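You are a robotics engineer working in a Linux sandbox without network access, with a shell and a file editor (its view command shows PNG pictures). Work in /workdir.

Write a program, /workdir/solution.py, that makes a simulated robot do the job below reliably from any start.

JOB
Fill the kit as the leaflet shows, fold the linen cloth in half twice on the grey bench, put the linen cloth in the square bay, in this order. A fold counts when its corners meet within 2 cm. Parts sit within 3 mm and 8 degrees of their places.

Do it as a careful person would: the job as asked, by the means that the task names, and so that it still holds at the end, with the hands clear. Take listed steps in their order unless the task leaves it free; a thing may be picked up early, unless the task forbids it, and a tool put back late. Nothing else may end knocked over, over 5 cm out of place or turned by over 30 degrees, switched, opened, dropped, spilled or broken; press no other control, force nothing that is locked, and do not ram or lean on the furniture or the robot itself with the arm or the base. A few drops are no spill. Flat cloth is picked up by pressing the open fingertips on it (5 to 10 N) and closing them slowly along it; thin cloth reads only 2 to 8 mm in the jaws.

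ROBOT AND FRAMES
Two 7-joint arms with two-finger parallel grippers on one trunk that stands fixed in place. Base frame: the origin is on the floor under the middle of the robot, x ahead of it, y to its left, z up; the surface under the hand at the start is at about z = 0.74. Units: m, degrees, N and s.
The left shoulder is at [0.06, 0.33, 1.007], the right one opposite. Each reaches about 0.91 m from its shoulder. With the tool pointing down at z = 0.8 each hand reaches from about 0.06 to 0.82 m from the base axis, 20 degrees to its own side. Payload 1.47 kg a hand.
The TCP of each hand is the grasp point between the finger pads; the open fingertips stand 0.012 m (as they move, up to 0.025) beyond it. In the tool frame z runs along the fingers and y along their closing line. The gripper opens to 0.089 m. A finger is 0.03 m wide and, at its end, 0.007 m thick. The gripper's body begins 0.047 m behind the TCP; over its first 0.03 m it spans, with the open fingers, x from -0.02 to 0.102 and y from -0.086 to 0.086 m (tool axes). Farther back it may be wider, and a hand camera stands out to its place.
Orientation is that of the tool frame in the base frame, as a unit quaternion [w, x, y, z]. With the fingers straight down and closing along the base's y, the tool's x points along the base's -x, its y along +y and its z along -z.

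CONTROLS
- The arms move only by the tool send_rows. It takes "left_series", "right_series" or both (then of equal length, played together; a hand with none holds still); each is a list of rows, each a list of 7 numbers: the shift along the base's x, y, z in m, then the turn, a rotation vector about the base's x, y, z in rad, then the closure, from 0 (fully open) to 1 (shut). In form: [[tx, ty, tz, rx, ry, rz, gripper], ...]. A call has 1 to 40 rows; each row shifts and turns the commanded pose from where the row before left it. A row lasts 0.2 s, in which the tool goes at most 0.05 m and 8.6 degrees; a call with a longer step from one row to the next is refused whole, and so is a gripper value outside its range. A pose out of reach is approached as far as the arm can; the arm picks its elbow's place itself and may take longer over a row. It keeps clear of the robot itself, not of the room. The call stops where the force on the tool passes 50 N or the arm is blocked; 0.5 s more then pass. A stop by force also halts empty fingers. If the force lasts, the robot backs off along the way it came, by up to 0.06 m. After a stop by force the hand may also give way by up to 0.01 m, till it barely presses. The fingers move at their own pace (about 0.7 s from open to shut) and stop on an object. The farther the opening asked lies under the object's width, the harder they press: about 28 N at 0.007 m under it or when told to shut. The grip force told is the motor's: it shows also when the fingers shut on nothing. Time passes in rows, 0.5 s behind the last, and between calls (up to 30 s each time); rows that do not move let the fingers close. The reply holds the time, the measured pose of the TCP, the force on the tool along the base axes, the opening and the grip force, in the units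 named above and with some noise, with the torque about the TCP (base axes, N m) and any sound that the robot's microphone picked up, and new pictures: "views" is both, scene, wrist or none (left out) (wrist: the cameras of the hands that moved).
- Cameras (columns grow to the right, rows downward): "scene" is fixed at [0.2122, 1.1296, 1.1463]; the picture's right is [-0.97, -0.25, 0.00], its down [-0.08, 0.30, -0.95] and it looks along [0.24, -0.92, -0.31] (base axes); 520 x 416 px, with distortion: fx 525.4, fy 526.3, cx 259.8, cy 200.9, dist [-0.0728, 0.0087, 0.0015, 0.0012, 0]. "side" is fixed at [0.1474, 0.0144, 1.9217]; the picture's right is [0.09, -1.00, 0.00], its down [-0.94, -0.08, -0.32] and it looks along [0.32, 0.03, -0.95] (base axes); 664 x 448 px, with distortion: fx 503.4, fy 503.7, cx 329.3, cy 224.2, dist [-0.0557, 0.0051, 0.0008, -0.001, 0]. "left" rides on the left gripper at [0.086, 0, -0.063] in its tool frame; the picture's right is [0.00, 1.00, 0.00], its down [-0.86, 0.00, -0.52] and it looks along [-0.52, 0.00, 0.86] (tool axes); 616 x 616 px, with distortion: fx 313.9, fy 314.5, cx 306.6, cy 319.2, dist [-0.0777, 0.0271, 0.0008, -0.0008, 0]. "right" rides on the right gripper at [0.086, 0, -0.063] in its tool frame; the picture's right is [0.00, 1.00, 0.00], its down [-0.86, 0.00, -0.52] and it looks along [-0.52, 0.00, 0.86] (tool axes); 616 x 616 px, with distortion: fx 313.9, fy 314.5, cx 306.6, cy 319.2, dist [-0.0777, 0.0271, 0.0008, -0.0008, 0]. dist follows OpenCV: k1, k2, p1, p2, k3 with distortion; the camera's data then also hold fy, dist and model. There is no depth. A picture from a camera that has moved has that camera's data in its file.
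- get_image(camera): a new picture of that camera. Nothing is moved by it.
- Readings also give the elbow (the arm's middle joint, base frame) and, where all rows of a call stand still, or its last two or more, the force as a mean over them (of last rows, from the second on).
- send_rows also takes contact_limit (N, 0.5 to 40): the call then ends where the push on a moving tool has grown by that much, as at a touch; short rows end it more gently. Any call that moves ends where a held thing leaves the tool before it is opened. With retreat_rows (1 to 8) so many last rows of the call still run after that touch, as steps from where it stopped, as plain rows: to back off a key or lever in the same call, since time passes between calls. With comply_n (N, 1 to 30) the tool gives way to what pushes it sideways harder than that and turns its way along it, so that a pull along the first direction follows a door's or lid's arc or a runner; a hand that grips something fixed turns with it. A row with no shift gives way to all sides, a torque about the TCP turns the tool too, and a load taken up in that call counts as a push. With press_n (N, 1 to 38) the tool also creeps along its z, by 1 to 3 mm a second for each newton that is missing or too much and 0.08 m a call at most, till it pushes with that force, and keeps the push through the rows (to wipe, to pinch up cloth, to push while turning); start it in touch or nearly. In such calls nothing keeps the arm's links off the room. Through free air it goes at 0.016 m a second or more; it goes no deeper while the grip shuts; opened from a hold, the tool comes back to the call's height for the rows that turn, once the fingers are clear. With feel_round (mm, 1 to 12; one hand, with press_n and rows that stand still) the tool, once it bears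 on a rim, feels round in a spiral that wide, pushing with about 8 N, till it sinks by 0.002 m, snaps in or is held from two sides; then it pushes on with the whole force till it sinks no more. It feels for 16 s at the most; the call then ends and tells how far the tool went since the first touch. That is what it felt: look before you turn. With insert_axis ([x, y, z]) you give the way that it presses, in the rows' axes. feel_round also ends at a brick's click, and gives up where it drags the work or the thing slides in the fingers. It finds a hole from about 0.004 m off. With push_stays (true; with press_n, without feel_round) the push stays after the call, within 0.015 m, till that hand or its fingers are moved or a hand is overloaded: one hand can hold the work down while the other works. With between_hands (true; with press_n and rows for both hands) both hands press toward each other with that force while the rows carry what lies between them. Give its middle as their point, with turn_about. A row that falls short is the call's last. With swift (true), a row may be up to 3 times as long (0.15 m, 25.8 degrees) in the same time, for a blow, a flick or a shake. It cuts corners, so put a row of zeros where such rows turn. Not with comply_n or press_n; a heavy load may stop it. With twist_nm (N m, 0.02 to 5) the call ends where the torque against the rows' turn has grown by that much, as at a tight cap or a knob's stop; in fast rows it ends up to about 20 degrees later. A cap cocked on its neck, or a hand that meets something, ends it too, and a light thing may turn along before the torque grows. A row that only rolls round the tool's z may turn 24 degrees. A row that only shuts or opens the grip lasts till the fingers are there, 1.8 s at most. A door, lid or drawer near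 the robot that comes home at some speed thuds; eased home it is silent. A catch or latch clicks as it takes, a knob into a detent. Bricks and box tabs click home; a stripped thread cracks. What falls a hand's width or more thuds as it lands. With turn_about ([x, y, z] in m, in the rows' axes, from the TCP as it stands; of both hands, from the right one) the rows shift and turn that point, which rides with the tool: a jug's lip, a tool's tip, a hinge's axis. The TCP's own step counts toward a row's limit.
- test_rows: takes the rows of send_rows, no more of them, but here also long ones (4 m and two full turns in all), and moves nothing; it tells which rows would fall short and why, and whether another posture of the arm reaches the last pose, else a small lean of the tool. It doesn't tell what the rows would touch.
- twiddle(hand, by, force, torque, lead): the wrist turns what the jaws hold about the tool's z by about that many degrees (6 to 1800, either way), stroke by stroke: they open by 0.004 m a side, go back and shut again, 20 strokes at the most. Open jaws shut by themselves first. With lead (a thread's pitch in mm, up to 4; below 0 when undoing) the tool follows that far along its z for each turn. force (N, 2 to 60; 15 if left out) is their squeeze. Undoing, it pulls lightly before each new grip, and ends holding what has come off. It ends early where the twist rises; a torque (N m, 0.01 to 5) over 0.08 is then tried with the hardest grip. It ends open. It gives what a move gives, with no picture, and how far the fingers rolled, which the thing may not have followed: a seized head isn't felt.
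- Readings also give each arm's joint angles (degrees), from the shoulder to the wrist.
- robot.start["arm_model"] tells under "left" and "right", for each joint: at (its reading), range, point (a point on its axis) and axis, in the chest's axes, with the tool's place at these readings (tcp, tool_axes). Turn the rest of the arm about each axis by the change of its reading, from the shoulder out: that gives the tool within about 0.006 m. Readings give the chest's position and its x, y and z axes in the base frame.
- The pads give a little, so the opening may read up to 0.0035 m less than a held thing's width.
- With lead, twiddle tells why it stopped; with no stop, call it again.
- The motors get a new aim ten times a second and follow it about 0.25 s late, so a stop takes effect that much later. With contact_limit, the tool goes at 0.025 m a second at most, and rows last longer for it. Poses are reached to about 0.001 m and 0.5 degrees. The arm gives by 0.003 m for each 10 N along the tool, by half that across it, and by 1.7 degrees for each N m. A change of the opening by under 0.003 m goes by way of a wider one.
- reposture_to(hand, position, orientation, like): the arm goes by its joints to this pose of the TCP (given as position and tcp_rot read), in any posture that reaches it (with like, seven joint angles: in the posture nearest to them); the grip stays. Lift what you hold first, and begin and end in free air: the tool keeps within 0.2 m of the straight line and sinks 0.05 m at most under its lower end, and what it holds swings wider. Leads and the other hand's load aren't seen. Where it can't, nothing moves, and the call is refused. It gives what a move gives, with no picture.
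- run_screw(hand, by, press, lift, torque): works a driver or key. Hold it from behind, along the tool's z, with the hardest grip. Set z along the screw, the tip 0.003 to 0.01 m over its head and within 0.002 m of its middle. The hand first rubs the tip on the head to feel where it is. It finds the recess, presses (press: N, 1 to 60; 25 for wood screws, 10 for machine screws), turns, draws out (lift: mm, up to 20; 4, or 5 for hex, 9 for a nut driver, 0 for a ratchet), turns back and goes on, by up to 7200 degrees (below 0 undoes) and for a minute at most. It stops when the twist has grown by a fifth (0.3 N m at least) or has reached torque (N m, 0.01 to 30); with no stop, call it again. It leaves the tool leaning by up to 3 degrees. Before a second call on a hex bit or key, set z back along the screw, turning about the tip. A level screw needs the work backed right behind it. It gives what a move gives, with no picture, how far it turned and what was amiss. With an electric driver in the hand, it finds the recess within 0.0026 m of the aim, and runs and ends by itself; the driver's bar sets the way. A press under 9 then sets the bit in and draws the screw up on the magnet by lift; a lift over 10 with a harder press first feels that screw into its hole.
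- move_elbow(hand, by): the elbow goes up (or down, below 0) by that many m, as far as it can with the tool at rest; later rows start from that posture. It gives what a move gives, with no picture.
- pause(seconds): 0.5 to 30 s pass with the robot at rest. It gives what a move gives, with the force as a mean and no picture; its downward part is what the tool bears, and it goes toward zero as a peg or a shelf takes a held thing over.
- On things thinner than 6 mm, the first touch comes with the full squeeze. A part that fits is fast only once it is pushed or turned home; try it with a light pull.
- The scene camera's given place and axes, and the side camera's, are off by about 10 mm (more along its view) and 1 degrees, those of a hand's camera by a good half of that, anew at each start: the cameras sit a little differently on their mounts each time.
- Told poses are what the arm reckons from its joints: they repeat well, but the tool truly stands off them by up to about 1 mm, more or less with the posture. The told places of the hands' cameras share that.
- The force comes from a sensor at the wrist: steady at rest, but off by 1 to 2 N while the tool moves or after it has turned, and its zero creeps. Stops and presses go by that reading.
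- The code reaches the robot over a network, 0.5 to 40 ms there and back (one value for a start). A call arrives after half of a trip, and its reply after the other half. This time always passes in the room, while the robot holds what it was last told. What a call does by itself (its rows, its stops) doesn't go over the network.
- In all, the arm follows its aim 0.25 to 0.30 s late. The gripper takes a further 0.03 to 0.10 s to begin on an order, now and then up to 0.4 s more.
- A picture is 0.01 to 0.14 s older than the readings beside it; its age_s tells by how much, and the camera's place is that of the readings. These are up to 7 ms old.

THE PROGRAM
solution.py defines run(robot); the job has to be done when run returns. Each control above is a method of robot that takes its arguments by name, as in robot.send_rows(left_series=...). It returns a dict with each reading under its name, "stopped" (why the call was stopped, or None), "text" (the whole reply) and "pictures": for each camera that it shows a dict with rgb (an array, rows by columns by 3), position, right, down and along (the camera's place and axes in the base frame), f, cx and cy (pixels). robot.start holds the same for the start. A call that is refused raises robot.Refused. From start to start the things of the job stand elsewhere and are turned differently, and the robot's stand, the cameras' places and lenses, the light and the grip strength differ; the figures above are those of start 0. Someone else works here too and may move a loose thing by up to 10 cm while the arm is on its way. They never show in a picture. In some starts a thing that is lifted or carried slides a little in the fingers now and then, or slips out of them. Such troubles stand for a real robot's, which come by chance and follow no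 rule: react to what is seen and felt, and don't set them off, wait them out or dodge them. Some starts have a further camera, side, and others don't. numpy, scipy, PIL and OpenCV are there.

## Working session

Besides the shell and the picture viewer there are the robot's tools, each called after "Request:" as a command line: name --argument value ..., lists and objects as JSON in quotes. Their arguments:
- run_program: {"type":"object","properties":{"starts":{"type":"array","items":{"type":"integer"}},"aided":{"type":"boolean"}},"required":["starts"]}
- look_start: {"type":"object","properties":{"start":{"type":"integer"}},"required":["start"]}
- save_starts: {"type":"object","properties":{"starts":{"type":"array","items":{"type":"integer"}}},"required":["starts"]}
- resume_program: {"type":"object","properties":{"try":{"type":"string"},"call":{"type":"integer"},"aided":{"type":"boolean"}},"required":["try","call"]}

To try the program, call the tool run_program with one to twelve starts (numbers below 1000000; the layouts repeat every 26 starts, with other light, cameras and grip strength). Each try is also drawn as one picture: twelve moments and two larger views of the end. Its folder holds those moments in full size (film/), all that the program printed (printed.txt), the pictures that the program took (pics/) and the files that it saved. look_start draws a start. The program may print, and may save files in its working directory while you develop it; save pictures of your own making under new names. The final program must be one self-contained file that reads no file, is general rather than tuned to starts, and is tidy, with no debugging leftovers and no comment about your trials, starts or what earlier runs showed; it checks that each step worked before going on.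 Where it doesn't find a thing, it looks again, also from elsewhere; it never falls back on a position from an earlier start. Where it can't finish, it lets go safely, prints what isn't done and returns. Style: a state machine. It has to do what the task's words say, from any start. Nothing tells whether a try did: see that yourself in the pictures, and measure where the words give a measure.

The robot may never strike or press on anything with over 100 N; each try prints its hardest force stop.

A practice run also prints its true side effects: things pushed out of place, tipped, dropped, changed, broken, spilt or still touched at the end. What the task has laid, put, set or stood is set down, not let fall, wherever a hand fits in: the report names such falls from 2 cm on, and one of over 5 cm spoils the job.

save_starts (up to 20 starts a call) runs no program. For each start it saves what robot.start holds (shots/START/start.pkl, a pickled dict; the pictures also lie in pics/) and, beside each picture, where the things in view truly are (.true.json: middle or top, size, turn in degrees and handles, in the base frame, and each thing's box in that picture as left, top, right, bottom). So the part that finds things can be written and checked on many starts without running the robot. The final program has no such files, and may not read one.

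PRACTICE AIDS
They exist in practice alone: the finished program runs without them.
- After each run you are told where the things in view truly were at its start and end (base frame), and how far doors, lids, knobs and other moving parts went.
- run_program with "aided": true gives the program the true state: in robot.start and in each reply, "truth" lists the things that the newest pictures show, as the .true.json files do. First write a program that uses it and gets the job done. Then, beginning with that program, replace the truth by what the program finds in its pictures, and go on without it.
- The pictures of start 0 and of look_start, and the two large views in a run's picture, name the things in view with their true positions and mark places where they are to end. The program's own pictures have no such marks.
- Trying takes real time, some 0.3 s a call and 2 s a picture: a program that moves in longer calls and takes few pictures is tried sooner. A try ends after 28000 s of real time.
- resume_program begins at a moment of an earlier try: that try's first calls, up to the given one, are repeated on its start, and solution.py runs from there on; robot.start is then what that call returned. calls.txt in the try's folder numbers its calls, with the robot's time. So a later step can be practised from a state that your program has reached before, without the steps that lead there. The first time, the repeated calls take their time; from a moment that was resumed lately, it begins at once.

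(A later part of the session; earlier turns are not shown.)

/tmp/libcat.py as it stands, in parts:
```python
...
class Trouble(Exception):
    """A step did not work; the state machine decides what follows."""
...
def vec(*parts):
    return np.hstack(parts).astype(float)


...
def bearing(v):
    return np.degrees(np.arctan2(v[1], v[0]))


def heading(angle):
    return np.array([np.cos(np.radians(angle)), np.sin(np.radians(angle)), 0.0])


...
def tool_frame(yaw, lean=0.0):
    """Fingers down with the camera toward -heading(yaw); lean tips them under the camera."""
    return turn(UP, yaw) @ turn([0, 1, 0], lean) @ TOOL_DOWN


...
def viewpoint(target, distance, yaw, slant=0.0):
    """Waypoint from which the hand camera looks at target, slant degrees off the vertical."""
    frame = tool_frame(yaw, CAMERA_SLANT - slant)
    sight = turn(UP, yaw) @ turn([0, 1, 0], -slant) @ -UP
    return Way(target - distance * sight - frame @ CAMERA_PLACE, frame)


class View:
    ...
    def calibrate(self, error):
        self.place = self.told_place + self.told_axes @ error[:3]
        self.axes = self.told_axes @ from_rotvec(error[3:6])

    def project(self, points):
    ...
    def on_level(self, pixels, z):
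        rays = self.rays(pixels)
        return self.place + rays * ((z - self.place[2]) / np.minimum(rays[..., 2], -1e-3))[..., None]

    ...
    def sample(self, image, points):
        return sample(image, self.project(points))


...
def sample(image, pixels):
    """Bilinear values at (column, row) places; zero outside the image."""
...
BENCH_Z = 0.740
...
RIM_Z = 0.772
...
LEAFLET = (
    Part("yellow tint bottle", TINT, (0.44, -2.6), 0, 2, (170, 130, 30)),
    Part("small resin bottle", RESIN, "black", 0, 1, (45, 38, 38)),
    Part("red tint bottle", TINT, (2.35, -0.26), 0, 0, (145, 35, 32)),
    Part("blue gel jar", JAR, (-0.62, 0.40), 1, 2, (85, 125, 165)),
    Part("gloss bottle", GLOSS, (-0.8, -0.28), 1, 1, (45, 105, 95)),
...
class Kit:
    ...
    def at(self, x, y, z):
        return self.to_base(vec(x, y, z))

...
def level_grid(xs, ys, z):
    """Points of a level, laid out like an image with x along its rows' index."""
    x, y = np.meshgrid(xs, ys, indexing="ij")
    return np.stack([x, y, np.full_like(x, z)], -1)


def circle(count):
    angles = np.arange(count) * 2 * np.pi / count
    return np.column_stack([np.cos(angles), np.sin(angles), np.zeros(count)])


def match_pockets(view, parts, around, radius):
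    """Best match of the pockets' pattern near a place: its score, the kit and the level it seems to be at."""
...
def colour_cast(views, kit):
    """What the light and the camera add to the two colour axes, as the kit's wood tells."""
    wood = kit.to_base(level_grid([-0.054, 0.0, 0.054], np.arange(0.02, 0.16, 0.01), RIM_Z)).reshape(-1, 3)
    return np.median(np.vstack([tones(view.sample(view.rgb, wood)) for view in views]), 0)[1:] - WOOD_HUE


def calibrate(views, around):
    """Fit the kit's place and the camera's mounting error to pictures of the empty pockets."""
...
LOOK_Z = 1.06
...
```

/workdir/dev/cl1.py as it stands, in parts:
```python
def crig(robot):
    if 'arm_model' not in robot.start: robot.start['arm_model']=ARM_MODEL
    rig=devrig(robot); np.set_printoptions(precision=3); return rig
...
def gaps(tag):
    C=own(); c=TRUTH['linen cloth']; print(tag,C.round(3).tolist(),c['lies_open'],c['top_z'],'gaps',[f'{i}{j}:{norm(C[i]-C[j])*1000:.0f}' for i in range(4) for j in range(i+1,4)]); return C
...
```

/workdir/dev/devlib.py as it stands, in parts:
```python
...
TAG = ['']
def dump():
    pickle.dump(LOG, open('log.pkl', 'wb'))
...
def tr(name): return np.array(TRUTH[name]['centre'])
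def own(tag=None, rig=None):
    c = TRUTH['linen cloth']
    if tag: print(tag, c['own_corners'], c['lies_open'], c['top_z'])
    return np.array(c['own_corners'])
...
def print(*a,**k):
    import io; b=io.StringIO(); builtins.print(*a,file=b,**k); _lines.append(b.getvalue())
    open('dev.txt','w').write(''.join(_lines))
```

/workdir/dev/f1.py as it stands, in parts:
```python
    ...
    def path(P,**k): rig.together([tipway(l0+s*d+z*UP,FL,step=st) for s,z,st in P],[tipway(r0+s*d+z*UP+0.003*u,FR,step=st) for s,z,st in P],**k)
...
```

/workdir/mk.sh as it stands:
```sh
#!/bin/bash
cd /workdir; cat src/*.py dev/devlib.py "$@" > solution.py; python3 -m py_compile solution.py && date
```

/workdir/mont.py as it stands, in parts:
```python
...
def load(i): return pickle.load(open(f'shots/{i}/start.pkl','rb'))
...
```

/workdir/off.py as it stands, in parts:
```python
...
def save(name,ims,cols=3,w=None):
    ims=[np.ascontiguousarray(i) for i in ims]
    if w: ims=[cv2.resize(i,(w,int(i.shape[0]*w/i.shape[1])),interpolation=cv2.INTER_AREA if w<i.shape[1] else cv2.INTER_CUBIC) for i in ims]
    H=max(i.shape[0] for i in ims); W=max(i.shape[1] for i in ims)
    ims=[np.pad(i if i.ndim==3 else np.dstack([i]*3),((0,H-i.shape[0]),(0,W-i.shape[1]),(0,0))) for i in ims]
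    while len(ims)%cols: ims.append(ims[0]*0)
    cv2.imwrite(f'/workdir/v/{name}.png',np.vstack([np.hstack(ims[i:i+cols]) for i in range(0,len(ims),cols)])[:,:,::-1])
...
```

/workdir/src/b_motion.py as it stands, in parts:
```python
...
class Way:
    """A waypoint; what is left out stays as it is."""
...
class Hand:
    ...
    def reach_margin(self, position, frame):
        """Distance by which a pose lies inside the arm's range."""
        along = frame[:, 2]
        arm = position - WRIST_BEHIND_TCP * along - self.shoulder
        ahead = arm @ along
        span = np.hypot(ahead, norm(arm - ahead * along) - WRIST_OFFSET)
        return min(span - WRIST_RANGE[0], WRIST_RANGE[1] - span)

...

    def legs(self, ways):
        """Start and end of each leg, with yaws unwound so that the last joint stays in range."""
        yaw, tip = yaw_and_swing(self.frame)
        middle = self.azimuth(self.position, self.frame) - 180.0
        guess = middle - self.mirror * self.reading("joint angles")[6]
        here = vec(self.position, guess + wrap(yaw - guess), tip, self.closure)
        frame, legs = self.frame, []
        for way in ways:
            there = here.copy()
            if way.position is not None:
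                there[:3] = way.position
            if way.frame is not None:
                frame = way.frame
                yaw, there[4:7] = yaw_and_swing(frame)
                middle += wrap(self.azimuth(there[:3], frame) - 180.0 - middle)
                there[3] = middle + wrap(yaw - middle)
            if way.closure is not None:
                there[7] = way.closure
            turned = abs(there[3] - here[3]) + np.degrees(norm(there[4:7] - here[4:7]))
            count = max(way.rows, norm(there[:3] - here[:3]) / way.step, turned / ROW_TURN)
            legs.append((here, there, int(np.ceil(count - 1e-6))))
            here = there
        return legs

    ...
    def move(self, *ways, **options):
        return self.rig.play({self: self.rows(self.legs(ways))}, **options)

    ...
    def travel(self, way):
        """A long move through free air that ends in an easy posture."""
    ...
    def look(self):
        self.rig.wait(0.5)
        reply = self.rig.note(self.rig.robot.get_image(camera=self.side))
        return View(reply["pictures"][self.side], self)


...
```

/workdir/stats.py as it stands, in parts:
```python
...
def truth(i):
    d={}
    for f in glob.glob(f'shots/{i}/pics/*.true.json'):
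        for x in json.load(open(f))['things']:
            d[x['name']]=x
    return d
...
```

View /workdir/start0/pics/000_side.png

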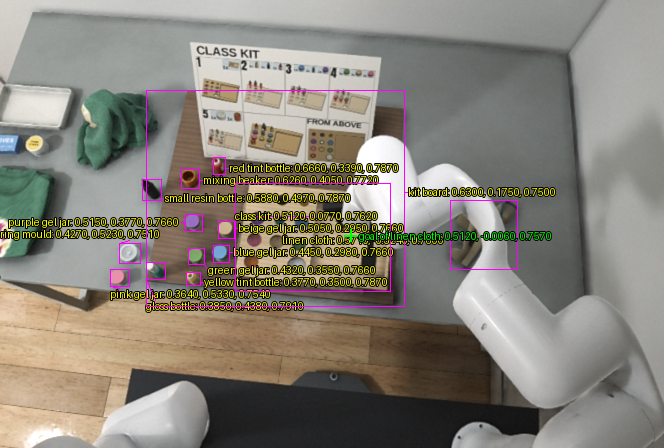

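```bash
cd /workdir && cat > /tmp/a.py <<'E'
from off import *
import os
for r in sorted(os.listdir('runs')):
    if os.path.exists(f'runs/{r}/log.pkl'):
        L=pickle.load(open(f'runs/{r}/log.pkl','rb'))
        t=[l['tag'] for l in L if l['side']=='right']
        if t: print(r,t)
E
./py /tmp/a.py | cut -c1-250; cat dev/s2.py | head -40; cat runs/022_start0/printed.txt
```

```text
013_start18 ['start', 'rkit', 'rkit']
013_start2 ['start', 'rkit', 'rkit']
013_start5 ['start', 'rkit', 'rkit']
def run(robot):
    rig=devrig(robot); L,R=rig.left,rig.right
    K=tr('class kit'); K[2]=0.772
    try:
        TAG[0]='start'
        View(robot.start['pictures']['right'],R); View(robot.start['pictures']['left'],L)
        R.travel(Way(vec(0.42,-0.28,1.05),tool_frame(-180)))
        TAG[0]='over'
        L.travel(Way(vec(0.42,0.2,1.06),tool_frame(-200,10))); L.look()
        TAG[0]='lkit'
        for w in (viewpoint(K+[0,0.09,0],0.24,-110,25),viewpoint(K+[0,0.09,0],0.22,-200,20),viewpoint(K+[0,0.09,0],0.24,-290,25)):
            L.move(w); L.look()
        TAG[0]='parts'
        P=K+[0.02,0.33,-0.02]
        for w in (viewpoint(P,0.34,-280,22),viewpoint(P+[0.0,0,0],0.34,-180,18),viewpoint(P,0.34,-80,22)):
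            L.move(w); L.look()
        TAG[0]='cloth'
        R.travel(viewpoint(K+[0.03,-0.38,-0.03],0.34,-180,18)); R.look()
    except Trouble as e: print('TROUBLE',e); joints(L); joints(R)
    dump()Traceback (most recent call last):
  File "/tmp/a.py", line 6, in <module>
    t=[l['tag'] for l in L if l['side']=='right']
                              ~^^^^^^^^
KeyError: 'side'
```

```bash
cd /workdir && ./py - <<'E'
import re
s=open('src/b_motion.py').read()
s=s.replace('''    def legs(self, ways):''','''    def within_reach(self, way, margin=0.02):
        """The waypoint, drawn in or out as far as the arm's range asks."""
        outward = heading(bearing(way.position - self.shoulder))
        for shift in sorted(np.arange(-0.3, 0.2, 0.01), key=abs):
            if self.reach_margin(way.position + shift * outward, way.frame) > margin:
                return replace(way, position=way.position + shift * outward)
        raise Trouble("a pose was out of reach")

    def legs(self, ways):''')
open('src/b_motion.py','w').write(s)
E
cat > dev/g0.py <<'E'
def rcal(rig):
    hand=rig.right; TAG[0]='rcal'
    hand.travel(Way(vec(0.45,0.05,LOOK_Z),tool_frame(-150,15)))
    views=[hand.look()]
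    score,kit,_=match_pockets(views[0],LEAFLET,(0.45,0.1),0.3); print('score',score,kit)
    for y,yaw in ((0.09,-50),(0.09,-130),(0.09,-210)):
        hand.move(hand.within_reach(viewpoint(kit.at(0.0,y,RIM_Z),0.25,yaw,25.0))); views.append(hand.look())
    kit,hand.mount_error=calibrate(views,kit.at(0.0,0.09,0.0)); hand.colour_cast=colour_cast(views,kit)
    print('kit',(kit.middle-tr('class kit')[:2])*1000,kit.yaw,hand.mount_error*1000,hand.colour_cast)
    return kit
E
cat > dev/g1.py <<'E'
def run(robot):
  rig=crig(robot); L,R=rig.left,rig.right
  try:
    kit=rcal(rig); c=kit.at(0.05,-0.39,BENCH_Z); TAG[0]='cloth'
    R.travel(R.within_reach(viewpoint(c,0.33,-180,15))); R.look(); C=gaps('start')
    c=C.mean(0)
    for yaw in (-100,-180,-260):
        R.move(R.within_reach(viewpoint(c,0.25,yaw,22))); R.look()
  except Trouble as e: print('TROUBLE',e)
  finally: dump()
E
./mk.sh dev/arm.py dev/cl1.py dev/g0.py dev/g1.py
```

```text
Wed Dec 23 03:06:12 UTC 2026
```

Request:
run_program --starts '[0,1,2,3,4,5,6,7,9,16,22,24]' --aided true

```text
start 0: the program ran to its end; ended at 39 s after 24 calls; force stops 0; side effects: none; picture: runs/024_start0/film.png
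truly, at the start (base frame, m): green gel jar middle [0.432, 0.355, 0.766], turned -100.0 degrees; blue gel jar middle [0.445, 0.298, 0.766], turned 0.0 degrees; pink gel jar middle [0.364, 0.533, 0.754], turned -78.0 degrees; purple gel jar middle [0.515, 0.377, 0.766], turned 95.0 degrees; beige gel jar middle [0.505, 0.295, 0.766], turned 107.0 degrees; ring mould middle [0.427, 0.523, 0.751], turned 147.0 degrees; mixing beaker middle [0.626, 0.405, 0.772], turned 27.0 degrees; gloss bottle middle [0.385, 0.438, 0.791], turned 125.0 degrees; yellow tint bottle middle [0.377, 0.35, 0.787], turned -49.0 degrees; red tint bottle middle [0.666, 0.339, 0.787], turned 37.0 degrees; small resin bottle middle [0.588, 0.497, 0.787], turned 167.0 degrees; linen cloth middle [0.571, -0.324, 0.76], its own corners [[0.644, -0.424, 0.741], [0.592, -0.345, 0.741], [0.525, -0.253, 0.741], [0.463, -0.361, 0.741]], 25% lying open; grey bench top [0.735, 0.205, 0.74], turned -90.0 degrees; square bay top [0.512, -0.006, 0.757], turned -90.0 degrees; class kit middle [0.512, 0.077, 0.762], turned -90.0 degrees; kit board middle [0.63, 0.175, 0.75], turned -90.0 degrees
truly, at the end (base frame, m): green gel jar middle [0.432, 0.355, 0.766], turned -100.0 degrees; blue gel jar middle [0.445, 0.298, 0.766], turned 0.0 degrees; pink gel jar middle [0.364, 0.533, 0.754], turned -78.0 degrees; purple gel jar middle [0.515, 0.377, 0.766], turned 95.0 degrees; beige gel jar middle [0.505, 0.295, 0.766], turned 107.0 degrees; ring mould middle [0.427, 0.523, 0.751], turned 147.0 degrees; mixing beaker middle [0.626, 0.405, 0.772], turned 27.0 degrees; gloss bottle middle [0.385, 0.438, 0.791], turned 125.0 degrees; yellow tint bottle middle [0.377, 0.35, 0.787], turned -49.0 degrees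; red tint bottle middle [0.666, 0.339, 0.787], turned 37.0 degrees; small resin bottle middle [0.588, 0.497, 0.787], turned 167.0 degrees; linen cloth middle [0.571, -0.324, 0.76], its own corners [[0.644, -0.424, 0.741], [0.592, -0.345, 0.741], [0.525, -0.253, 0.741], [0.463, -0.361, 0.741]], 25% lying open; grey bench top [0.735, 0.205, 0.74], turned -90.0 degrees; square bay top [0.512, -0.006, 0.757], turned -90.0 degrees; folded green t-shirt middle [0.499, 0.857, 0.771], turned -89.0 degrees; folded green t-shirt middle [0.508, 0.862, 0.75], turned -91.0 degrees

start 1: the program ran to its end; ended at 36 s after 24 calls; force stops 0; side effects: none; picture: runs/024_start1/film.png
truly, at the start (base frame, m): green gel jar middle [0.372, 0.578, 0.754], turned -56.0 degrees; blue gel jar middle [0.473, 0.486, 0.766], turned 29.0 degrees; pink gel jar middle [0.558, 0.46, 0.766], turned 113.0 degrees; purple gel jar middle [0.487, 0.593, 0.754], turned -105.0 degrees; beige gel jar middle [0.428, 0.582, 0.754], turned 170.0 degrees; ring mould middle [0.603, 0.355, 0.763], turned -153.0 degrees; mixing beaker middle [0.516, 0.394, 0.772], turned -8.0 degrees; gloss bottle middle [0.424, 0.376, 0.791], turned 116.0 degrees; yellow tint bottle middle [0.297, 0.356, 0.775], turned 19.0 degrees; red tint bottle middle [0.612, 0.558, 0.751], turned -180.0 degrees; small resin bottle middle [0.668, 0.463, 0.799], turned 97.0 degrees; linen cloth middle [0.47, -0.246, 0.757], its own corners [[0.534, -0.334, 0.741], [0.493, -0.249, 0.741], [0.43, -0.173, 0.741], [0.359, -0.285, 0.741]], 26% lying open; grey bench top [0.685, 0.255, 0.74], turned -90.0 degrees; square bay top [0.462, 0.044, 0.757], turned -90.0 degrees; class kit middle [0.462, 0.127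, 0.762], turned -90.0 degrees; kit board middle [0.58, 0.225, 0.75], turned -90.0 degrees
truly, at the end (base frame, m): green gel jar middle [0.372, 0.578, 0.754], turned -56.0 degrees; blue gel jar middle [0.473, 0.486, 0.766], turned 29.0 degrees; pink gel jar middle [0.558, 0.46, 0.766], turned 113.0 degrees; purple gel jar middle [0.487, 0.593, 0.754], turned -105.0 degrees; beige gel jar middle [0.428, 0.582, 0.754], turned 170.0 degrees; ring mould middle [0.603, 0.355, 0.763], turned -153.0 degrees; mixing beaker middle [0.516, 0.394, 0.772], turned -8.0 degrees; gloss bottle middle [0.424, 0.376, 0.791], turned 116.0 degrees; yellow tint bottle middle [0.297, 0.356, 0.775], turned 19.0 degrees; red tint bottle middle [0.612, 0.558, 0.751], turned -180.0 degrees; small resin bottle middle [0.668, 0.463, 0.799], turned 97.0 degrees; linen cloth middle [0.47, -0.246, 0.757], its own corners [[0.534, -0.334, 0.741], [0.493, -0.249, 0.741], [0.43, -0.173, 0.741], [0.359, -0.285, 0.741]], 26% lying open; grey bench top [0.685, 0.255, 0.74], turned -90.0 degrees; square bay top [0.462, 0.044, 0.757], turned -90.0 degrees; kit board middle [0.58, 0.225, 0.75], turned -90.0 degrees; class kit middle [0.462, 0.127, 0.762], turned -90.0 degrees

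start 2: the program ran to its end; ended at 36 s after 24 calls; force stops 0; side effects: none; picture: runs/024_start2/film.png
truly, at the start (base frame, m): green gel jar middle [0.2, 0.454, 0.76], turned 131.0 degrees; blue gel jar middle [0.199, 0.259, 0.76], turned 169.0 degrees; pink gel jar middle [0.48, 0.487, 0.76], turned -24.0 degrees; purple gel jar middle [0.326, 0.443, 0.766], turned -90.0 degrees; beige gel jar middle [0.392, 0.505, 0.754], turned -85.0 degrees; ring mould middle [0.366, 0.33, 0.763], turned -70.0 degrees; mixing beaker middle [0.383, 0.424, 0.772], turned 170.0 degrees; gloss bottle middle [0.295, 0.376, 0.791], turned 142.0 degrees; yellow tint bottle middle [0.297, 0.496, 0.775], turned 105.0 degrees; red tint bottle middle [0.521, 0.418, 0.787], turned 25.0 degrees; small resin bottle middle [0.468, 0.34, 0.799], turned 2.0 degrees; linen cloth middle [0.431, -0.292, 0.754], its own corners [[0.472, -0.403, 0.741], [0.442, -0.321, 0.741], [0.407, -0.197, 0.741], [0.318, -0.243, 0.741]], 27% lying open; grey bench top [0.585, 0.205, 0.74], turned -90.0 degrees; square bay top [0.362, -0.006, 0.757], turned -90.0 degrees; class kit leaflet middle [0.644, 0.175, 0.885], turned -90.0 degrees; class kit middle [0.362, 0.077, 0.762], turned -90.0 degrees
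truly, at the end (base frame, m): green gel jar middle [0.2, 0.454, 0.76], turned 131.0 degrees; blue gel jar middle [0.199, 0.259, 0.76], turned 169.0 degrees; pink gel jar middle [0.48, 0.487, 0.76], turned -24.0 degrees; purple gel jar middle [0.326, 0.443, 0.766], turned -90.0 degrees; beige gel jar middle [0.392, 0.505, 0.754], turned -85.0 degrees; ring mould middle [0.366, 0.33, 0.763], turned -70.0 degrees; mixing beaker middle [0.383, 0.424, 0.772], turned 170.0 degrees; gloss bottle middle [0.295, 0.376, 0.791], turned 142.0 degrees; yellow tint bottle middle [0.297, 0.496, 0.775], turned 105.0 degrees; red tint bottle middle [0.521, 0.418, 0.787], turned 25.0 degrees; small resin bottle middle [0.468, 0.34, 0.799], turned 2.0 degrees; linen cloth middle [0.431, -0.292, 0.754], its own corners [[0.472, -0.403, 0.741], [0.442, -0.321, 0.741], [0.407, -0.197, 0.741], [0.318, -0.243, 0.741]], 27% lying open; grey bench top [0.585, 0.205, 0.74], turned -90.0 degrees; square bay top [0.362, -0.006, 0.757], turned -90.0 degrees; class kit leaflet middle [0.644, 0.175, 0.885], turned -90.0 degrees; kit board middle [0.48, 0.175, 0.75], turned -90.0 degrees

start 3: the program ran to its end; ended at 38 s after 24 calls; force stops 0; side effects: none; picture: runs/024_start3/film.png
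truly, at the start (base frame, m): green gel jar middle [0.311, 0.324, 0.766], turned 144.0 degrees; blue gel jar middle [0.331, 0.238, 0.766], turned 96.0 degrees; pink gel jar middle [0.483, 0.316, 0.766], turned 51.0 degrees; purple gel jar middle [0.407, 0.348, 0.766], turned -18.0 degrees; beige gel jar middle [0.496, 0.244, 0.766], turned -16.0 degrees; ring mould middle [0.39, 0.219, 0.763], turned 73.0 degrees; mixing beaker middle [0.34, 0.441, 0.76], turned 170.0 degrees; gloss bottle middle [0.407, 0.296, 0.791], turned -18.0 degrees; yellow tint bottle middle [0.413, 0.409, 0.775], turned 42.0 degrees; red tint bottle middle [0.297, 0.393, 0.775], turned 83.0 degrees; small resin bottle middle [0.535, 0.36, 0.799], turned -96.0 degrees; linen cloth middle [0.425, -0.382, 0.754], its own corners [[0.455, -0.489, 0.741], [0.435, -0.408, 0.741], [0.387, -0.292, 0.741], [0.324, -0.336, 0.741]], 25% lying open; grey bench top [0.635, 0.105, 0.74], turned -90.0 degrees; square bay top [0.412, -0.106, 0.757], turned -90.0 degrees; class kit middle [0.412, -0.023, 0.762], turned -90.0 degrees; kit board middle [0.53, 0.075, 0.75], turned -90.0 degrees
truly, at the end (base frame, m): green gel jar middle [0.311, 0.324, 0.766], turned 144.0 degrees; blue gel jar middle [0.331, 0.238, 0.766], turned 96.0 degrees; pink gel jar middle [0.483, 0.316, 0.766], turned 51.0 degrees; purple gel jar middle [0.407, 0.348, 0.766], turned -18.0 degrees; beige gel jar middle [0.496, 0.244, 0.766], turned -16.0 degrees; ring mould middle [0.39, 0.219, 0.763], turned 73.0 degrees; mixing beaker middle [0.34, 0.441, 0.76], turned 170.0 degrees; gloss bottle middle [0.407, 0.296, 0.791], turned -18.0 degrees; yellow tint bottle middle [0.413, 0.409, 0.775], turned 42.0 degrees; red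 tint bottle middle [0.297, 0.393, 0.775], turned 83.0 degrees; small resin bottle middle [0.535, 0.36, 0.799], turned -96.0 degrees; linen cloth middle [0.425, -0.382, 0.754], its own corners [[0.455, -0.489, 0.741], [0.435, -0.408, 0.741], [0.387, -0.292, 0.741], [0.324, -0.336, 0.741]], 25% lying open; grey bench top [0.635, 0.105, 0.74], turned -90.0 degrees; square bay top [0.412, -0.106, 0.757], turned -90.0 degrees; kit board middle [0.53, 0.075, 0.75], turned -90.0 degrees; class kit middle [0.412, -0.023, 0.762], turned -90.0 degrees

start 4: the program ran to its end; ended at 37 s after 24 calls; force stops 0; side effects: none; picture: runs/024_start4/film.png
truly, at the start (base frame, m): green gel jar middle [0.488, 0.495, 0.754], turned 161.0 degrees; blue gel jar middle [0.367, 0.322, 0.766], turned -136.0 degrees; pink gel jar middle [0.597, 0.496, 0.754], turned -155.0 degrees; purple gel jar middle [0.435, 0.438, 0.766], turned 123.0 degrees; beige gel jar middle [0.462, 0.369, 0.766], turned 162.0 degrees; ring mould middle [0.627, 0.311, 0.763], turned -138.0 degrees; mixing beaker middle [0.666, 0.437, 0.772], turned 3.0 degrees; gloss bottle middle [0.54, 0.433, 0.791], turned 71.0 degrees; yellow tint bottle middle [0.346, 0.399, 0.775], turned 170.0 degrees; red tint bottle middle [0.529, 0.314, 0.787], turned -19.0 degrees; small resin bottle middle [0.418, 0.503, 0.787], turned 74.0 degrees; linen cloth middle [0.631, -0.282, 0.755], its own corners [[0.645, -0.398, 0.741], [0.637, -0.297, 0.741], [0.605, -0.2, 0.741], [0.535, -0.225, 0.741]], 25% lying open; grey bench top [0.735, 0.205, 0.74], turned -90.0 degrees; square bay top [0.512, -0.006, 0.757], turned -90.0 degrees; kit board middle [0.63, 0.175, 0.75], turned -90.0 degrees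; class kit middle [0.512, 0.077, 0.762], turned -90.0 degrees
truly, at the end (base frame, m): green gel jar middle [0.488, 0.495, 0.754], turned 161.0 degrees; blue gel jar middle [0.367, 0.322, 0.766], turned -136.0 degrees; pink gel jar middle [0.597, 0.496, 0.754], turned -155.0 degrees; purple gel jar middle [0.435, 0.438, 0.766], turned 123.0 degrees; beige gel jar middle [0.462, 0.369, 0.766], turned 162.0 degrees; ring mould middle [0.627, 0.311, 0.763], turned -138.0 degrees; mixing beaker middle [0.666, 0.437, 0.772], turned 3.0 degrees; gloss bottle middle [0.54, 0.433, 0.791], turned 71.0 degrees; yellow tint bottle middle [0.346, 0.399, 0.775], turned 170.0 degrees; red tint bottle middle [0.529, 0.314, 0.787], turned -19.0 degrees; small resin bottle middle [0.418, 0.503, 0.787], turned 74.0 degrees; linen cloth middle [0.631, -0.282, 0.755], its own corners [[0.645, -0.398, 0.741], [0.637, -0.297, 0.741], [0.605, -0.2, 0.741], [0.535, -0.225, 0.741]], 25% lying open; grey bench top [0.735, 0.205, 0.74], turned -90.0 degrees; square bay top [0.512, -0.006, 0.757], turned -90.0 degrees; kit board middle [0.63, 0.175, 0.75], turned -90.0 degrees; class kit middle [0.512, 0.077, 0.762], turned -90.0 degrees

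start 5: the program ran to its end; ended at 37 s after 24 calls; force stops 0; side effects: none; picture: runs/024_start5/film.png
truly, at the start (base frame, m): green gel jar middle [0.34, 0.569, 0.766], turned -100.0 degrees; blue gel jar middle [0.301, 0.469, 0.761], turned -118.0 degrees; pink gel jar middle [0.331, 0.402, 0.766], turned 57.0 degrees; purple gel jar middle [0.556, 0.465, 0.766], turned -104.0 degrees; beige gel jar middle [0.448, 0.637, 0.754], turned 119.0 degrees; ring mould middle [0.378, 0.632, 0.751], turned -176.0 degrees; mixing beaker middle [0.408, 0.515, 0.772], turned 124.0 degrees; gloss bottle middle [0.415, 0.438, 0.791], turned 23.0 degrees; yellow tint bottle middle [0.629, 0.548, 0.787], turned 125.0 degrees; red tint bottle middle [0.5, 0.454, 0.787], turned 28.0 degrees; small resin bottle middle [0.587, 0.398, 0.799], turned 164.0 degrees; linen cloth middle [0.475, -0.222, 0.756], its own corners [[0.547, -0.303, 0.741], [0.5, -0.211, 0.74], [0.399, -0.146, 0.741], [0.361, -0.242, 0.741]], 27% lying open; grey bench top [0.685, 0.305, 0.74], turned -90.0 degrees; square bay top [0.462, 0.094, 0.757], turned -90.0 degrees; class kit middle [0.462, 0.177, 0.762], turned -90.0 degrees; kit board middle [0.58, 0.275, 0.75], turned -90.0 degrees
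truly, at the end (base frame, m): green gel jar middle [0.34, 0.569, 0.766], turned -100.0 degrees; blue gel jar middle [0.301, 0.469, 0.761], turned -118.0 degrees; pink gel jar middle [0.331, 0.402, 0.766], turned 57.0 degrees; purple gel jar middle [0.556, 0.465, 0.766], turned -104.0 degrees; beige gel jar middle [0.448, 0.637, 0.754], turned 119.0 degrees; ring mould middle [0.378, 0.632, 0.751], turned -176.0 degrees; mixing beaker middle [0.408, 0.515, 0.772], turned 124.0 degrees; gloss bottle middle [0.415, 0.438, 0.791], turned 23.0 degrees; yellow tint bottle middle [0.629, 0.548, 0.787], turned 125.0 degrees; red tint bottle middle [0.5, 0.454, 0.787], turned 28.0 degrees; small resin bottle middle [0.587, 0.398, 0.799], turned 164.0 degrees; linen cloth middle [0.475, -0.222, 0.756], its own corners [[0.547, -0.303, 0.741], [0.5, -0.211, 0.74], [0.399, -0.146, 0.741], [0.361, -0.242, 0.741]], 27% lying open; grey bench top [0.685, 0.305, 0.74], turned -90.0 degrees; square bay top [0.462, 0.094, 0.757], turned -90.0 degrees; kit board middle [0.58, 0.275, 0.75], turned -90.0 degrees; class kit middle [0.462, 0.177, 0.762], turned -90.0 degrees

start 6: the program ran to its end; ended at 37 s after 24 calls; force stops 0; side effects: none; picture: runs/024_start6/film.png
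truly, at the start (base frame, m): green gel jar middle [0.402, 0.393, 0.766], turned -90.0 degrees; blue gel jar middle [0.441, 0.328, 0.766], turned -176.0 degrees; pink gel jar middle [0.576, 0.469, 0.754], turned 124.0 degrees; purple gel jar middle [0.703, 0.443, 0.754], turned -73.0 degrees; beige gel jar middle [0.501, 0.324, 0.766], turned -94.0 degrees; ring mould middle [0.547, 0.387, 0.763], turned -61.0 degrees; mixing beaker middle [0.648, 0.242, 0.772], turned 137.0 degrees; gloss bottle middle [0.396, 0.453, 0.779], turned 31.0 degrees; yellow tint bottle middle [0.351, 0.261, 0.775], turned 113.0 degrees; red tint bottle middle [0.504, 0.48, 0.775], turned -149.0 degrees; small resin bottle middle [0.456, 0.435, 0.787], turned -88.0 degrees; linen cloth middle [0.558, -0.254, 0.759], its own corners [[0.579, -0.368, 0.741], [0.579, -0.268, 0.741], [0.556, -0.18, 0.741], [0.468, -0.3, 0.741]], 30% lying open; grey bench top [0.735, 0.155, 0.74], turned -90.0 degrees; square bay top [0.512, -0.056, 0.757], turned -90.0 degrees; class kit middle [0.512, 0.027, 0.762], turned -90.0 degrees; kit board middle [0.63, 0.125, 0.75], turned -90.0 degrees
truly, at the end (base frame, m): green gel jar middle [0.402, 0.393, 0.766], turned -90.0 degrees; blue gel jar middle [0.441, 0.328, 0.766], turned -176.0 degrees; pink gel jar middle [0.576, 0.469, 0.754], turned 124.0 degrees; purple gel jar middle [0.703, 0.443, 0.754], turned -73.0 degrees; beige gel jar middle [0.501, 0.324, 0.766], turned -94.0 degrees; ring mould middle [0.547, 0.387, 0.763], turned -61.0 degrees; mixing beaker middle [0.648, 0.242, 0.772], turned 137.0 degrees; gloss bottle middle [0.396, 0.453, 0.779], turned 31.0 degrees; yellow tint bottle middle [0.351, 0.261, 0.775], turned 113.0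 degrees; red tint bottle middle [0.504, 0.48, 0.775], turned -149.0 degrees; small resin bottle middle [0.456, 0.435, 0.787], turned -88.0 degrees; linen cloth middle [0.558, -0.254, 0.759], its own corners [[0.579, -0.368, 0.741], [0.579, -0.268, 0.741], [0.556, -0.18, 0.741], [0.468, -0.3, 0.741]], 30% lying open; grey bench top [0.735, 0.155, 0.74], turned -90.0 degrees; square bay top [0.512, -0.056, 0.757], turned -90.0 degrees; class kit middle [0.512, 0.027, 0.762], turned -90.0 degrees; kit board middle [0.63, 0.125, 0.75], turned -90.0 degrees

start 7: the program ran to its end; ended at 38 s after 24 calls; force stops 0; side effects: none; picture: runs/024_start7/film.png
truly, at the start (base frame, m): green gel jar middle [0.638, 0.493, 0.766], turned -38.0 degrees; blue gel jar middle [0.619, 0.349, 0.766], turned 19.0 degrees; pink gel jar middle [0.567, 0.575, 0.754], turned -60.0 degrees; purple gel jar middle [0.703, 0.513, 0.766], turned 9.0 degrees; beige gel jar middle [0.375, 0.542, 0.754], turned 75.0 degrees; ring mould middle [0.411, 0.357, 0.763], turned 176.0 degrees; mixing beaker middle [0.45, 0.562, 0.76], turned 41.0 degrees; gloss bottle middle [0.665, 0.382, 0.791], turned 178.0 degrees; yellow tint bottle middle [0.389, 0.455, 0.787], turned -142.0 degrees; red tint bottle middle [0.465, 0.504, 0.787], turned -158.0 degrees; small resin bottle middle [0.535, 0.403, 0.799], turned 87.0 degrees; linen cloth middle [0.563, -0.261, 0.757], its own corners [[0.647, -0.337, 0.741], [0.584, -0.268, 0.741], [0.506, -0.172, 0.741], [0.447, -0.308, 0.742]], 29% lying open; grey bench top [0.735, 0.255, 0.74], turned -90.0 degrees; square bay top [0.512, 0.044, 0.757], turned -90.0 degrees; class kit middle [0.512, 0.127, 0.762], turned -90.0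 degrees; folded green t-shirt middle [0.499, 0.907, 0.771], turned -89.0 degrees
truly, at the end (base frame, m): green gel jar middle [0.638, 0.493, 0.766], turned -38.0 degrees; blue gel jar middle [0.619, 0.349, 0.766], turned 19.0 degrees; pink gel jar middle [0.567, 0.575, 0.754], turned -60.0 degrees; purple gel jar middle [0.703, 0.513, 0.766], turned 9.0 degrees; beige gel jar middle [0.375, 0.542, 0.754], turned 75.0 degrees; ring mould middle [0.411, 0.357, 0.763], turned 176.0 degrees; mixing beaker middle [0.45, 0.562, 0.76], turned 41.0 degrees; gloss bottle middle [0.665, 0.382, 0.791], turned 178.0 degrees; yellow tint bottle middle [0.389, 0.455, 0.787], turned -142.0 degrees; red tint bottle middle [0.465, 0.504, 0.787], turned -158.0 degrees; small resin bottle middle [0.535, 0.403, 0.799], turned 87.0 degrees; linen cloth middle [0.563, -0.261, 0.757], its own corners [[0.647, -0.337, 0.741], [0.584, -0.268, 0.741], [0.506, -0.172, 0.741], [0.447, -0.308, 0.742]], 29% lying open; square bay top [0.512, 0.044, 0.757], turned -90.0 degrees; folded green t-shirt middle [0.499, 0.907, 0.771], turned -89.0 degrees

start 9: the program ran to its end; ended at 37 s after 24 calls; force stops 0; side effects: none; picture: runs/024_start9/film.png
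truly, at the start (base frame, m): green gel jar middle [0.651, 0.492, 0.754], turned 44.0 degrees; blue gel jar middle [0.413, 0.466, 0.754], turned -13.0 degrees; pink gel jar middle [0.481, 0.483, 0.754], turned -7.0 degrees; purple gel jar middle [0.57, 0.443, 0.754], turned -101.0 degrees; beige gel jar middle [0.49, 0.396, 0.766], turned 14.0 degrees; ring mould middle [0.457, 0.261, 0.763], turned -83.0 degrees; mixing beaker middle [0.661, 0.248, 0.772], turned 88.0 degrees; gloss bottle middle [0.402, 0.246, 0.779], turned 158.0 degrees; yellow tint bottle middle [0.717, 0.451, 0.775], turned 44.0 degrees; red tint bottle middle [0.743, 0.387, 0.787], turned -98.0 degrees; small resin bottle middle [0.529, 0.298, 0.799], turned -138.0 degrees; linen cloth middle [0.578, -0.391, 0.759], its own corners [[0.606, -0.505, 0.741], [0.592, -0.412, 0.741], [0.563, -0.293, 0.741], [0.476, -0.424, 0.741]], 26% lying open; grey bench top [0.785, 0.155, 0.74], turned -90.0 degrees; square bay top [0.562, -0.056, 0.757], turned -90.0 degrees; class kit middle [0.562, 0.027, 0.762], turned -90.0 degrees; kit board middle [0.68, 0.125, 0.75], turned -90.0 degrees
truly, at the end (base frame, m): green gel jar middle [0.651, 0.492, 0.754], turned 44.0 degrees; blue gel jar middle [0.413, 0.466, 0.754], turned -13.0 degrees; pink gel jar middle [0.481, 0.483, 0.754], turned -7.0 degrees; purple gel jar middle [0.57, 0.443, 0.754], turned -101.0 degrees; beige gel jar middle [0.49, 0.396, 0.766], turned 14.0 degrees; ring mould middle [0.457, 0.261, 0.763], turned -83.0 degrees; mixing beaker middle [0.661, 0.248, 0.772], turned 88.0 degrees; gloss bottle middle [0.402, 0.246, 0.779], turned 158.0 degrees; yellow tint bottle middle [0.717, 0.451, 0.775], turned 44.0 degrees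; red tint bottle middle [0.743, 0.387, 0.787], turned -98.0 degrees; small resin bottle middle [0.529, 0.298, 0.799], turned -138.0 degrees; linen cloth middle [0.578, -0.391, 0.759], its own corners [[0.606, -0.505, 0.741], [0.592, -0.412, 0.741], [0.563, -0.293, 0.741], [0.476, -0.424, 0.741]], 26% lying open; grey bench top [0.785, 0.155, 0.74], turned -90.0 degrees; square bay top [0.562, -0.056, 0.757], turned -90.0 degrees; class kit middle [0.562, 0.027, 0.762], turned -90.0 degrees; kit board middle [0.68, 0.125, 0.75], turned -90.0 degrees

start 16: the program ran to its end; ended at 36 s after 24 calls; force stops 0; side effects: none; picture: runs/024_start16/film.png
truly, at the start (base frame, m): green gel jar middle [0.469, 0.197, 0.766], turned 109.0 degrees; blue gel jar middle [0.383, 0.194, 0.766], turned 14.0 degrees; pink gel jar middle [0.558, 0.346, 0.766], turned -43.0 degrees; purple gel jar middle [0.569, 0.44, 0.754], turned 25.0 degrees; beige gel jar middle [0.504, 0.41, 0.754], turned -114.0 degrees; ring mould middle [0.494, 0.332, 0.763], turned -169.0 degrees; mixing beaker middle [0.643, 0.242, 0.772], turned 82.0 degrees; gloss bottle middle [0.392, 0.272, 0.791], turned -9.0 degrees; yellow tint bottle middle [0.623, 0.289, 0.787], turned -13.0 degrees; red tint bottle middle [0.573, 0.269, 0.787], turned -104.0 degrees; small resin bottle middle [0.714, 0.332, 0.799], turned -164.0 degrees; linen cloth middle [0.582, -0.378, 0.753], its own corners [[0.59, -0.484, 0.741], [0.589, -0.392, 0.74], [0.534, -0.285, 0.741], [0.501, -0.31, 0.741]], 24% lying open; grey bench top [0.735, 0.105, 0.74], turned -90.0 degrees; square bay top [0.512, -0.106, 0.757], turned -90.0 degrees; class kit middle [0.512, -0.023, 0.762], turned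 -90.0 degrees; kit board middle [0.63, 0.075, 0.75], turned -90.0 degrees
truly, at the end (base frame, m): green gel jar middle [0.469, 0.197, 0.766], turned 109.0 degrees; blue gel jar middle [0.383, 0.194, 0.766], turned 14.0 degrees; pink gel jar middle [0.558, 0.346, 0.766], turned -43.0 degrees; purple gel jar middle [0.569, 0.44, 0.754], turned 25.0 degrees; beige gel jar middle [0.504, 0.41, 0.754], turned -114.0 degrees; ring mould middle [0.494, 0.332, 0.763], turned -169.0 degrees; mixing beaker middle [0.643, 0.242, 0.772], turned 82.0 degrees; gloss bottle middle [0.392, 0.272, 0.791], turned -9.0 degrees; yellow tint bottle middle [0.623, 0.289, 0.787], turned -13.0 degrees; red tint bottle middle [0.573, 0.269, 0.787], turned -104.0 degrees; small resin bottle middle [0.714, 0.332, 0.799], turned -164.0 degrees; linen cloth middle [0.582, -0.378, 0.753], its own corners [[0.59, -0.484, 0.741], [0.589, -0.392, 0.74], [0.534, -0.285, 0.741], [0.501, -0.31, 0.741]], 24% lying open; grey bench top [0.735, 0.105, 0.74], turned -90.0 degrees; square bay top [0.512, -0.106, 0.757], turned -90.0 degrees; kit board middle [0.63, 0.075, 0.75], turned -90.0 degrees; class kit middle [0.512, -0.023, 0.762], turned -90.0 degrees

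start 22: the program ran to its end; ended at 37 s after 24 calls; force stops 0; side effects: none; picture: runs/024_start22/film.png
truly, at the start (base frame, m): green gel jar middle [0.453, 0.238, 0.766], turned -126.0 degrees; blue gel jar middle [0.39, 0.237, 0.766], turned -49.0 degrees; pink gel jar middle [0.541, 0.388, 0.754], turned -39.0 degrees; purple gel jar middle [0.476, 0.293, 0.766], turned -90.0 degrees; beige gel jar middle [0.464, 0.349, 0.754], turned -52.0 degrees; ring mould middle [0.596, 0.295, 0.763], turned 129.0 degrees; mixing beaker middle [0.396, 0.378, 0.76], turned 101.0 degrees; gloss bottle middle [0.715, 0.283, 0.791], turned -176.0 degrees; yellow tint bottle middle [0.417, 0.153, 0.787], turned -138.0 degrees; red tint bottle middle [0.66, 0.291, 0.787], turned -157.0 degrees; small resin bottle middle [0.352, 0.327, 0.787], turned -110.0 degrees; linen cloth middle [0.533, -0.406, 0.756], its own corners [[0.617, -0.468, 0.741], [0.558, -0.398, 0.741], [0.45, -0.349, 0.741], [0.418, -0.462, 0.741]], 30% lying open; grey bench top [0.735, 0.055, 0.74], turned -90.0 degrees; square bay top [0.512, -0.156, 0.757], turned -90.0 degrees; class kit middle [0.512, -0.073, 0.762], turned -90.0 degrees; kit board middle [0.63, 0.025, 0.75], turned -90.0 degrees
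truly, at the end (base frame, m): green gel jar middle [0.453, 0.238, 0.766], turned -126.0 degrees; blue gel jar middle [0.39, 0.237, 0.766], turned -49.0 degrees; pink gel jar middle [0.541, 0.388, 0.754], turned -39.0 degrees; purple gel jar middle [0.476, 0.293, 0.766], turned -90.0 degrees; beige gel jar middle [0.464, 0.349, 0.754], turned -52.0 degrees; ring mould middle [0.596, 0.295, 0.763], turned 129.0 degrees; mixing beaker middle [0.396, 0.378, 0.76], turned 101.0 degrees; gloss bottle middle [0.715, 0.283, 0.791], turned -176.0 degrees; yellow tint bottle middle [0.417, 0.153, 0.787], turned -138.0 degrees; red tint bottle middle [0.66, 0.291, 0.787], turned -157.0 degrees; small resin bottle middle [0.352, 0.327, 0.787], turned -110.0 degrees; linen cloth middle [0.533, -0.406, 0.756], its own corners [[0.617, -0.468, 0.741], [0.558, -0.398, 0.741], [0.45, -0.349, 0.741], [0.418, -0.462, 0.741]], 30% lying open; grey bench top [0.735, 0.055, 0.74], turned -90.0 degrees; square bay top [0.512, -0.156, 0.757], turned -90.0 degrees; class kit middle [0.512, -0.073, 0.762], turned -90.0 degrees

start 24: the program ran to its end; ended at 38 s after 24 calls; force stops 0; side effects: none; picture: runs/024_start24/film.png
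truly, at the start (base frame, m): green gel jar middle [0.374, 0.458, 0.754], turned -81.0 degrees; blue gel jar middle [0.437, 0.47, 0.754], turned -135.0 degrees; pink gel jar middle [0.652, 0.25, 0.766], turned -22.0 degrees; purple gel jar middle [0.684, 0.372, 0.766], turned -4.0 degrees; beige gel jar middle [0.35, 0.2, 0.76], turned 80.0 degrees; ring mould middle [0.527, 0.267, 0.763], turned 109.0 degrees; mixing beaker middle [0.61, 0.467, 0.757], turned -7.0 degrees; gloss bottle middle [0.629, 0.379, 0.791], turned 171.0 degrees; yellow tint bottle middle [0.353, 0.363, 0.775], turned -29.0 degrees; red tint bottle middle [0.408, 0.28, 0.787], turned 52.0 degrees; small resin bottle middle [0.697, 0.451, 0.787], turned -163.0 degrees; linen cloth middle [0.574, -0.332, 0.76], its own corners [[0.648, -0.404, 0.741], [0.592, -0.336, 0.741], [0.523, -0.261, 0.741], [0.466, -0.365, 0.741]], 25% lying open; grey bench top [0.735, 0.155, 0.74], turned -90.0 degrees; square bay top [0.512, -0.056, 0.757], turned -90.0 degrees; class kit middle [0.512, 0.027, 0.762], turned -90.0 degrees; kit board middle [0.63, 0.125, 0.75], turned -90.0 degrees
truly, at the end (base frame, m): green gel jar middle [0.374, 0.458, 0.754], turned -81.0 degrees; blue gel jar middle [0.437, 0.47, 0.754], turned -135.0 degrees; pink gel jar middle [0.652, 0.25, 0.766], turned -22.0 degrees; purple gel jar middle [0.684, 0.372, 0.766], turned -4.0 degrees; beige gel jar middle [0.35, 0.2, 0.76], turned 80.0 degrees; ring mould middle [0.527, 0.267, 0.763], turned 109.0 degrees; mixing beaker middle [0.61, 0.467, 0.757], turned -7.0 degrees; gloss bottle middle [0.629, 0.379, 0.791], turned 171.0 degrees; yellow tint bottle middle [0.353, 0.363, 0.775], turned -29.0 degrees; red tint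 bottle middle [0.408, 0.28, 0.787], turned 52.0 degrees; small resin bottle middle [0.697, 0.451, 0.787], turned -163.0 degrees; linen cloth middle [0.574, -0.332, 0.76], its own corners [[0.648, -0.404, 0.741], [0.592, -0.336, 0.741], [0.523, -0.261, 0.741], [0.466, -0.365, 0.741]], 25% lying open; grey bench top [0.735, 0.155, 0.74], turned -90.0 degrees; square bay top [0.512, -0.056, 0.757], turned -90.0 degrees; class kit middle [0.512, 0.027, 0.762], turned -90.0 degrees; kit board middle [0.63, 0.125, 0.75], turned -90.0 degrees
```

```bash
cd /workdir && cat runs/024_start*/dev.txt | grep -v "^start" | cut -c1-170 | grep -v score; cat >> off.py <<'E'

def top(v,c,half=0.16,cell=0.001,z=0.741,marks=True):
    s=-np.arange(-half,half,cell); g=level_grid(c[0]+s,c[1]+s,z); im=v.sample(v.rgb,g).copy()
    if marks and 'linen cloth' in v.truth:
        for i,q in enumerate(v.truth['linen cloth']['own_corners']):
            r=v.on_level(v.project(np.array(q)),z); p=(int(round((c[1]+half-r[1])/cell)),int(round((c[0]+half-r[0])/cell)))
            cv2.circle(im,p,2,(255,0,0),-1); cv2.putText(im,str(i),(p[0]+5,p[1]),0,0.45,(255,255,0),1)
    return im
E
cat > /tmp/a.py <<'E'
from off import *
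ims=[]
for s in (0,1,2,3,4,5,6,7,9,16,22,24):
    v=views(f'024_start{s}',['cloth'])[2]; c=np.array(v.truth['linen cloth']['own_corners']).mean(0)
    im=top(v,c,0.14,0.0007); cv2.putText(im,str(s),(5,25),0,0.9,(255,255,0),2); ims.append(im)
save('a',ims,4)
E
./py /tmp/a.py
```

```text
kit [-0.6    1.243] 0.021876913145273198 [ 6.971 -0.822  2.077  0.532  9.481 -6.672] [-0.078  0.073]
kit [-0.895 -0.33 ] -0.21546121778775562 [ 1.162 -2.839 -7.369  5.154  7.853  1.742] [0.013 0.036]
kit [-0.672  2.869] -0.3089965099180169 [  3.189   1.956   3.039  -5.716 -10.884   1.681] [-0.017 -0.049]
kit [0.81  1.108] 0.04232632348267169 [ 1.366 -3.903  4.25  10.59  -6.82   6.29 ] [-0.06  -0.037]
kit [-1.103  0.157] -0.44942889773956335 [  5.572   1.491 -14.096   7.83    6.789   3.514] [-0.092  0.159]
kit [ 0.896 -0.189] -0.4105145268633041 [-3.188 -0.129  5.848 -3.896 -9.059  5.745] [ 0.015 -0.148]
kit [0.356 1.065] 0.47400444470448716 [  2.815  -0.783   1.71    4.179   7.021 -13.394] [ 0.115 -0.15 ]
kit [-0.936  1.058] -0.2934668247376035 [ 3.601 -1.177  1.503 -8.591 -3.287  6.185] [-0.083  0.154]
kit [ 0.214 -0.26 ] -0.05923744520768662 [-0.311  1.044  0.235  0.631 -0.186 12.442] [-0.202  0.151]
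kit [-0.491  0.116] 0.32350213191013116 [  0.595   0.244  -1.158 -10.916  10.53    2.532] [-0.231  0.12 ]
kit [-1.153  2.13 ] -0.05850048318403133 [  6.895  -7.659  -8.783   3.955 -12.348   0.271] [-0.026  0.18 ]
kit [0.666 0.491] 0.16651411392119828 [3.941 1.136 2.745 5.745 1.813 4.603] [-0.059  0.011]
```

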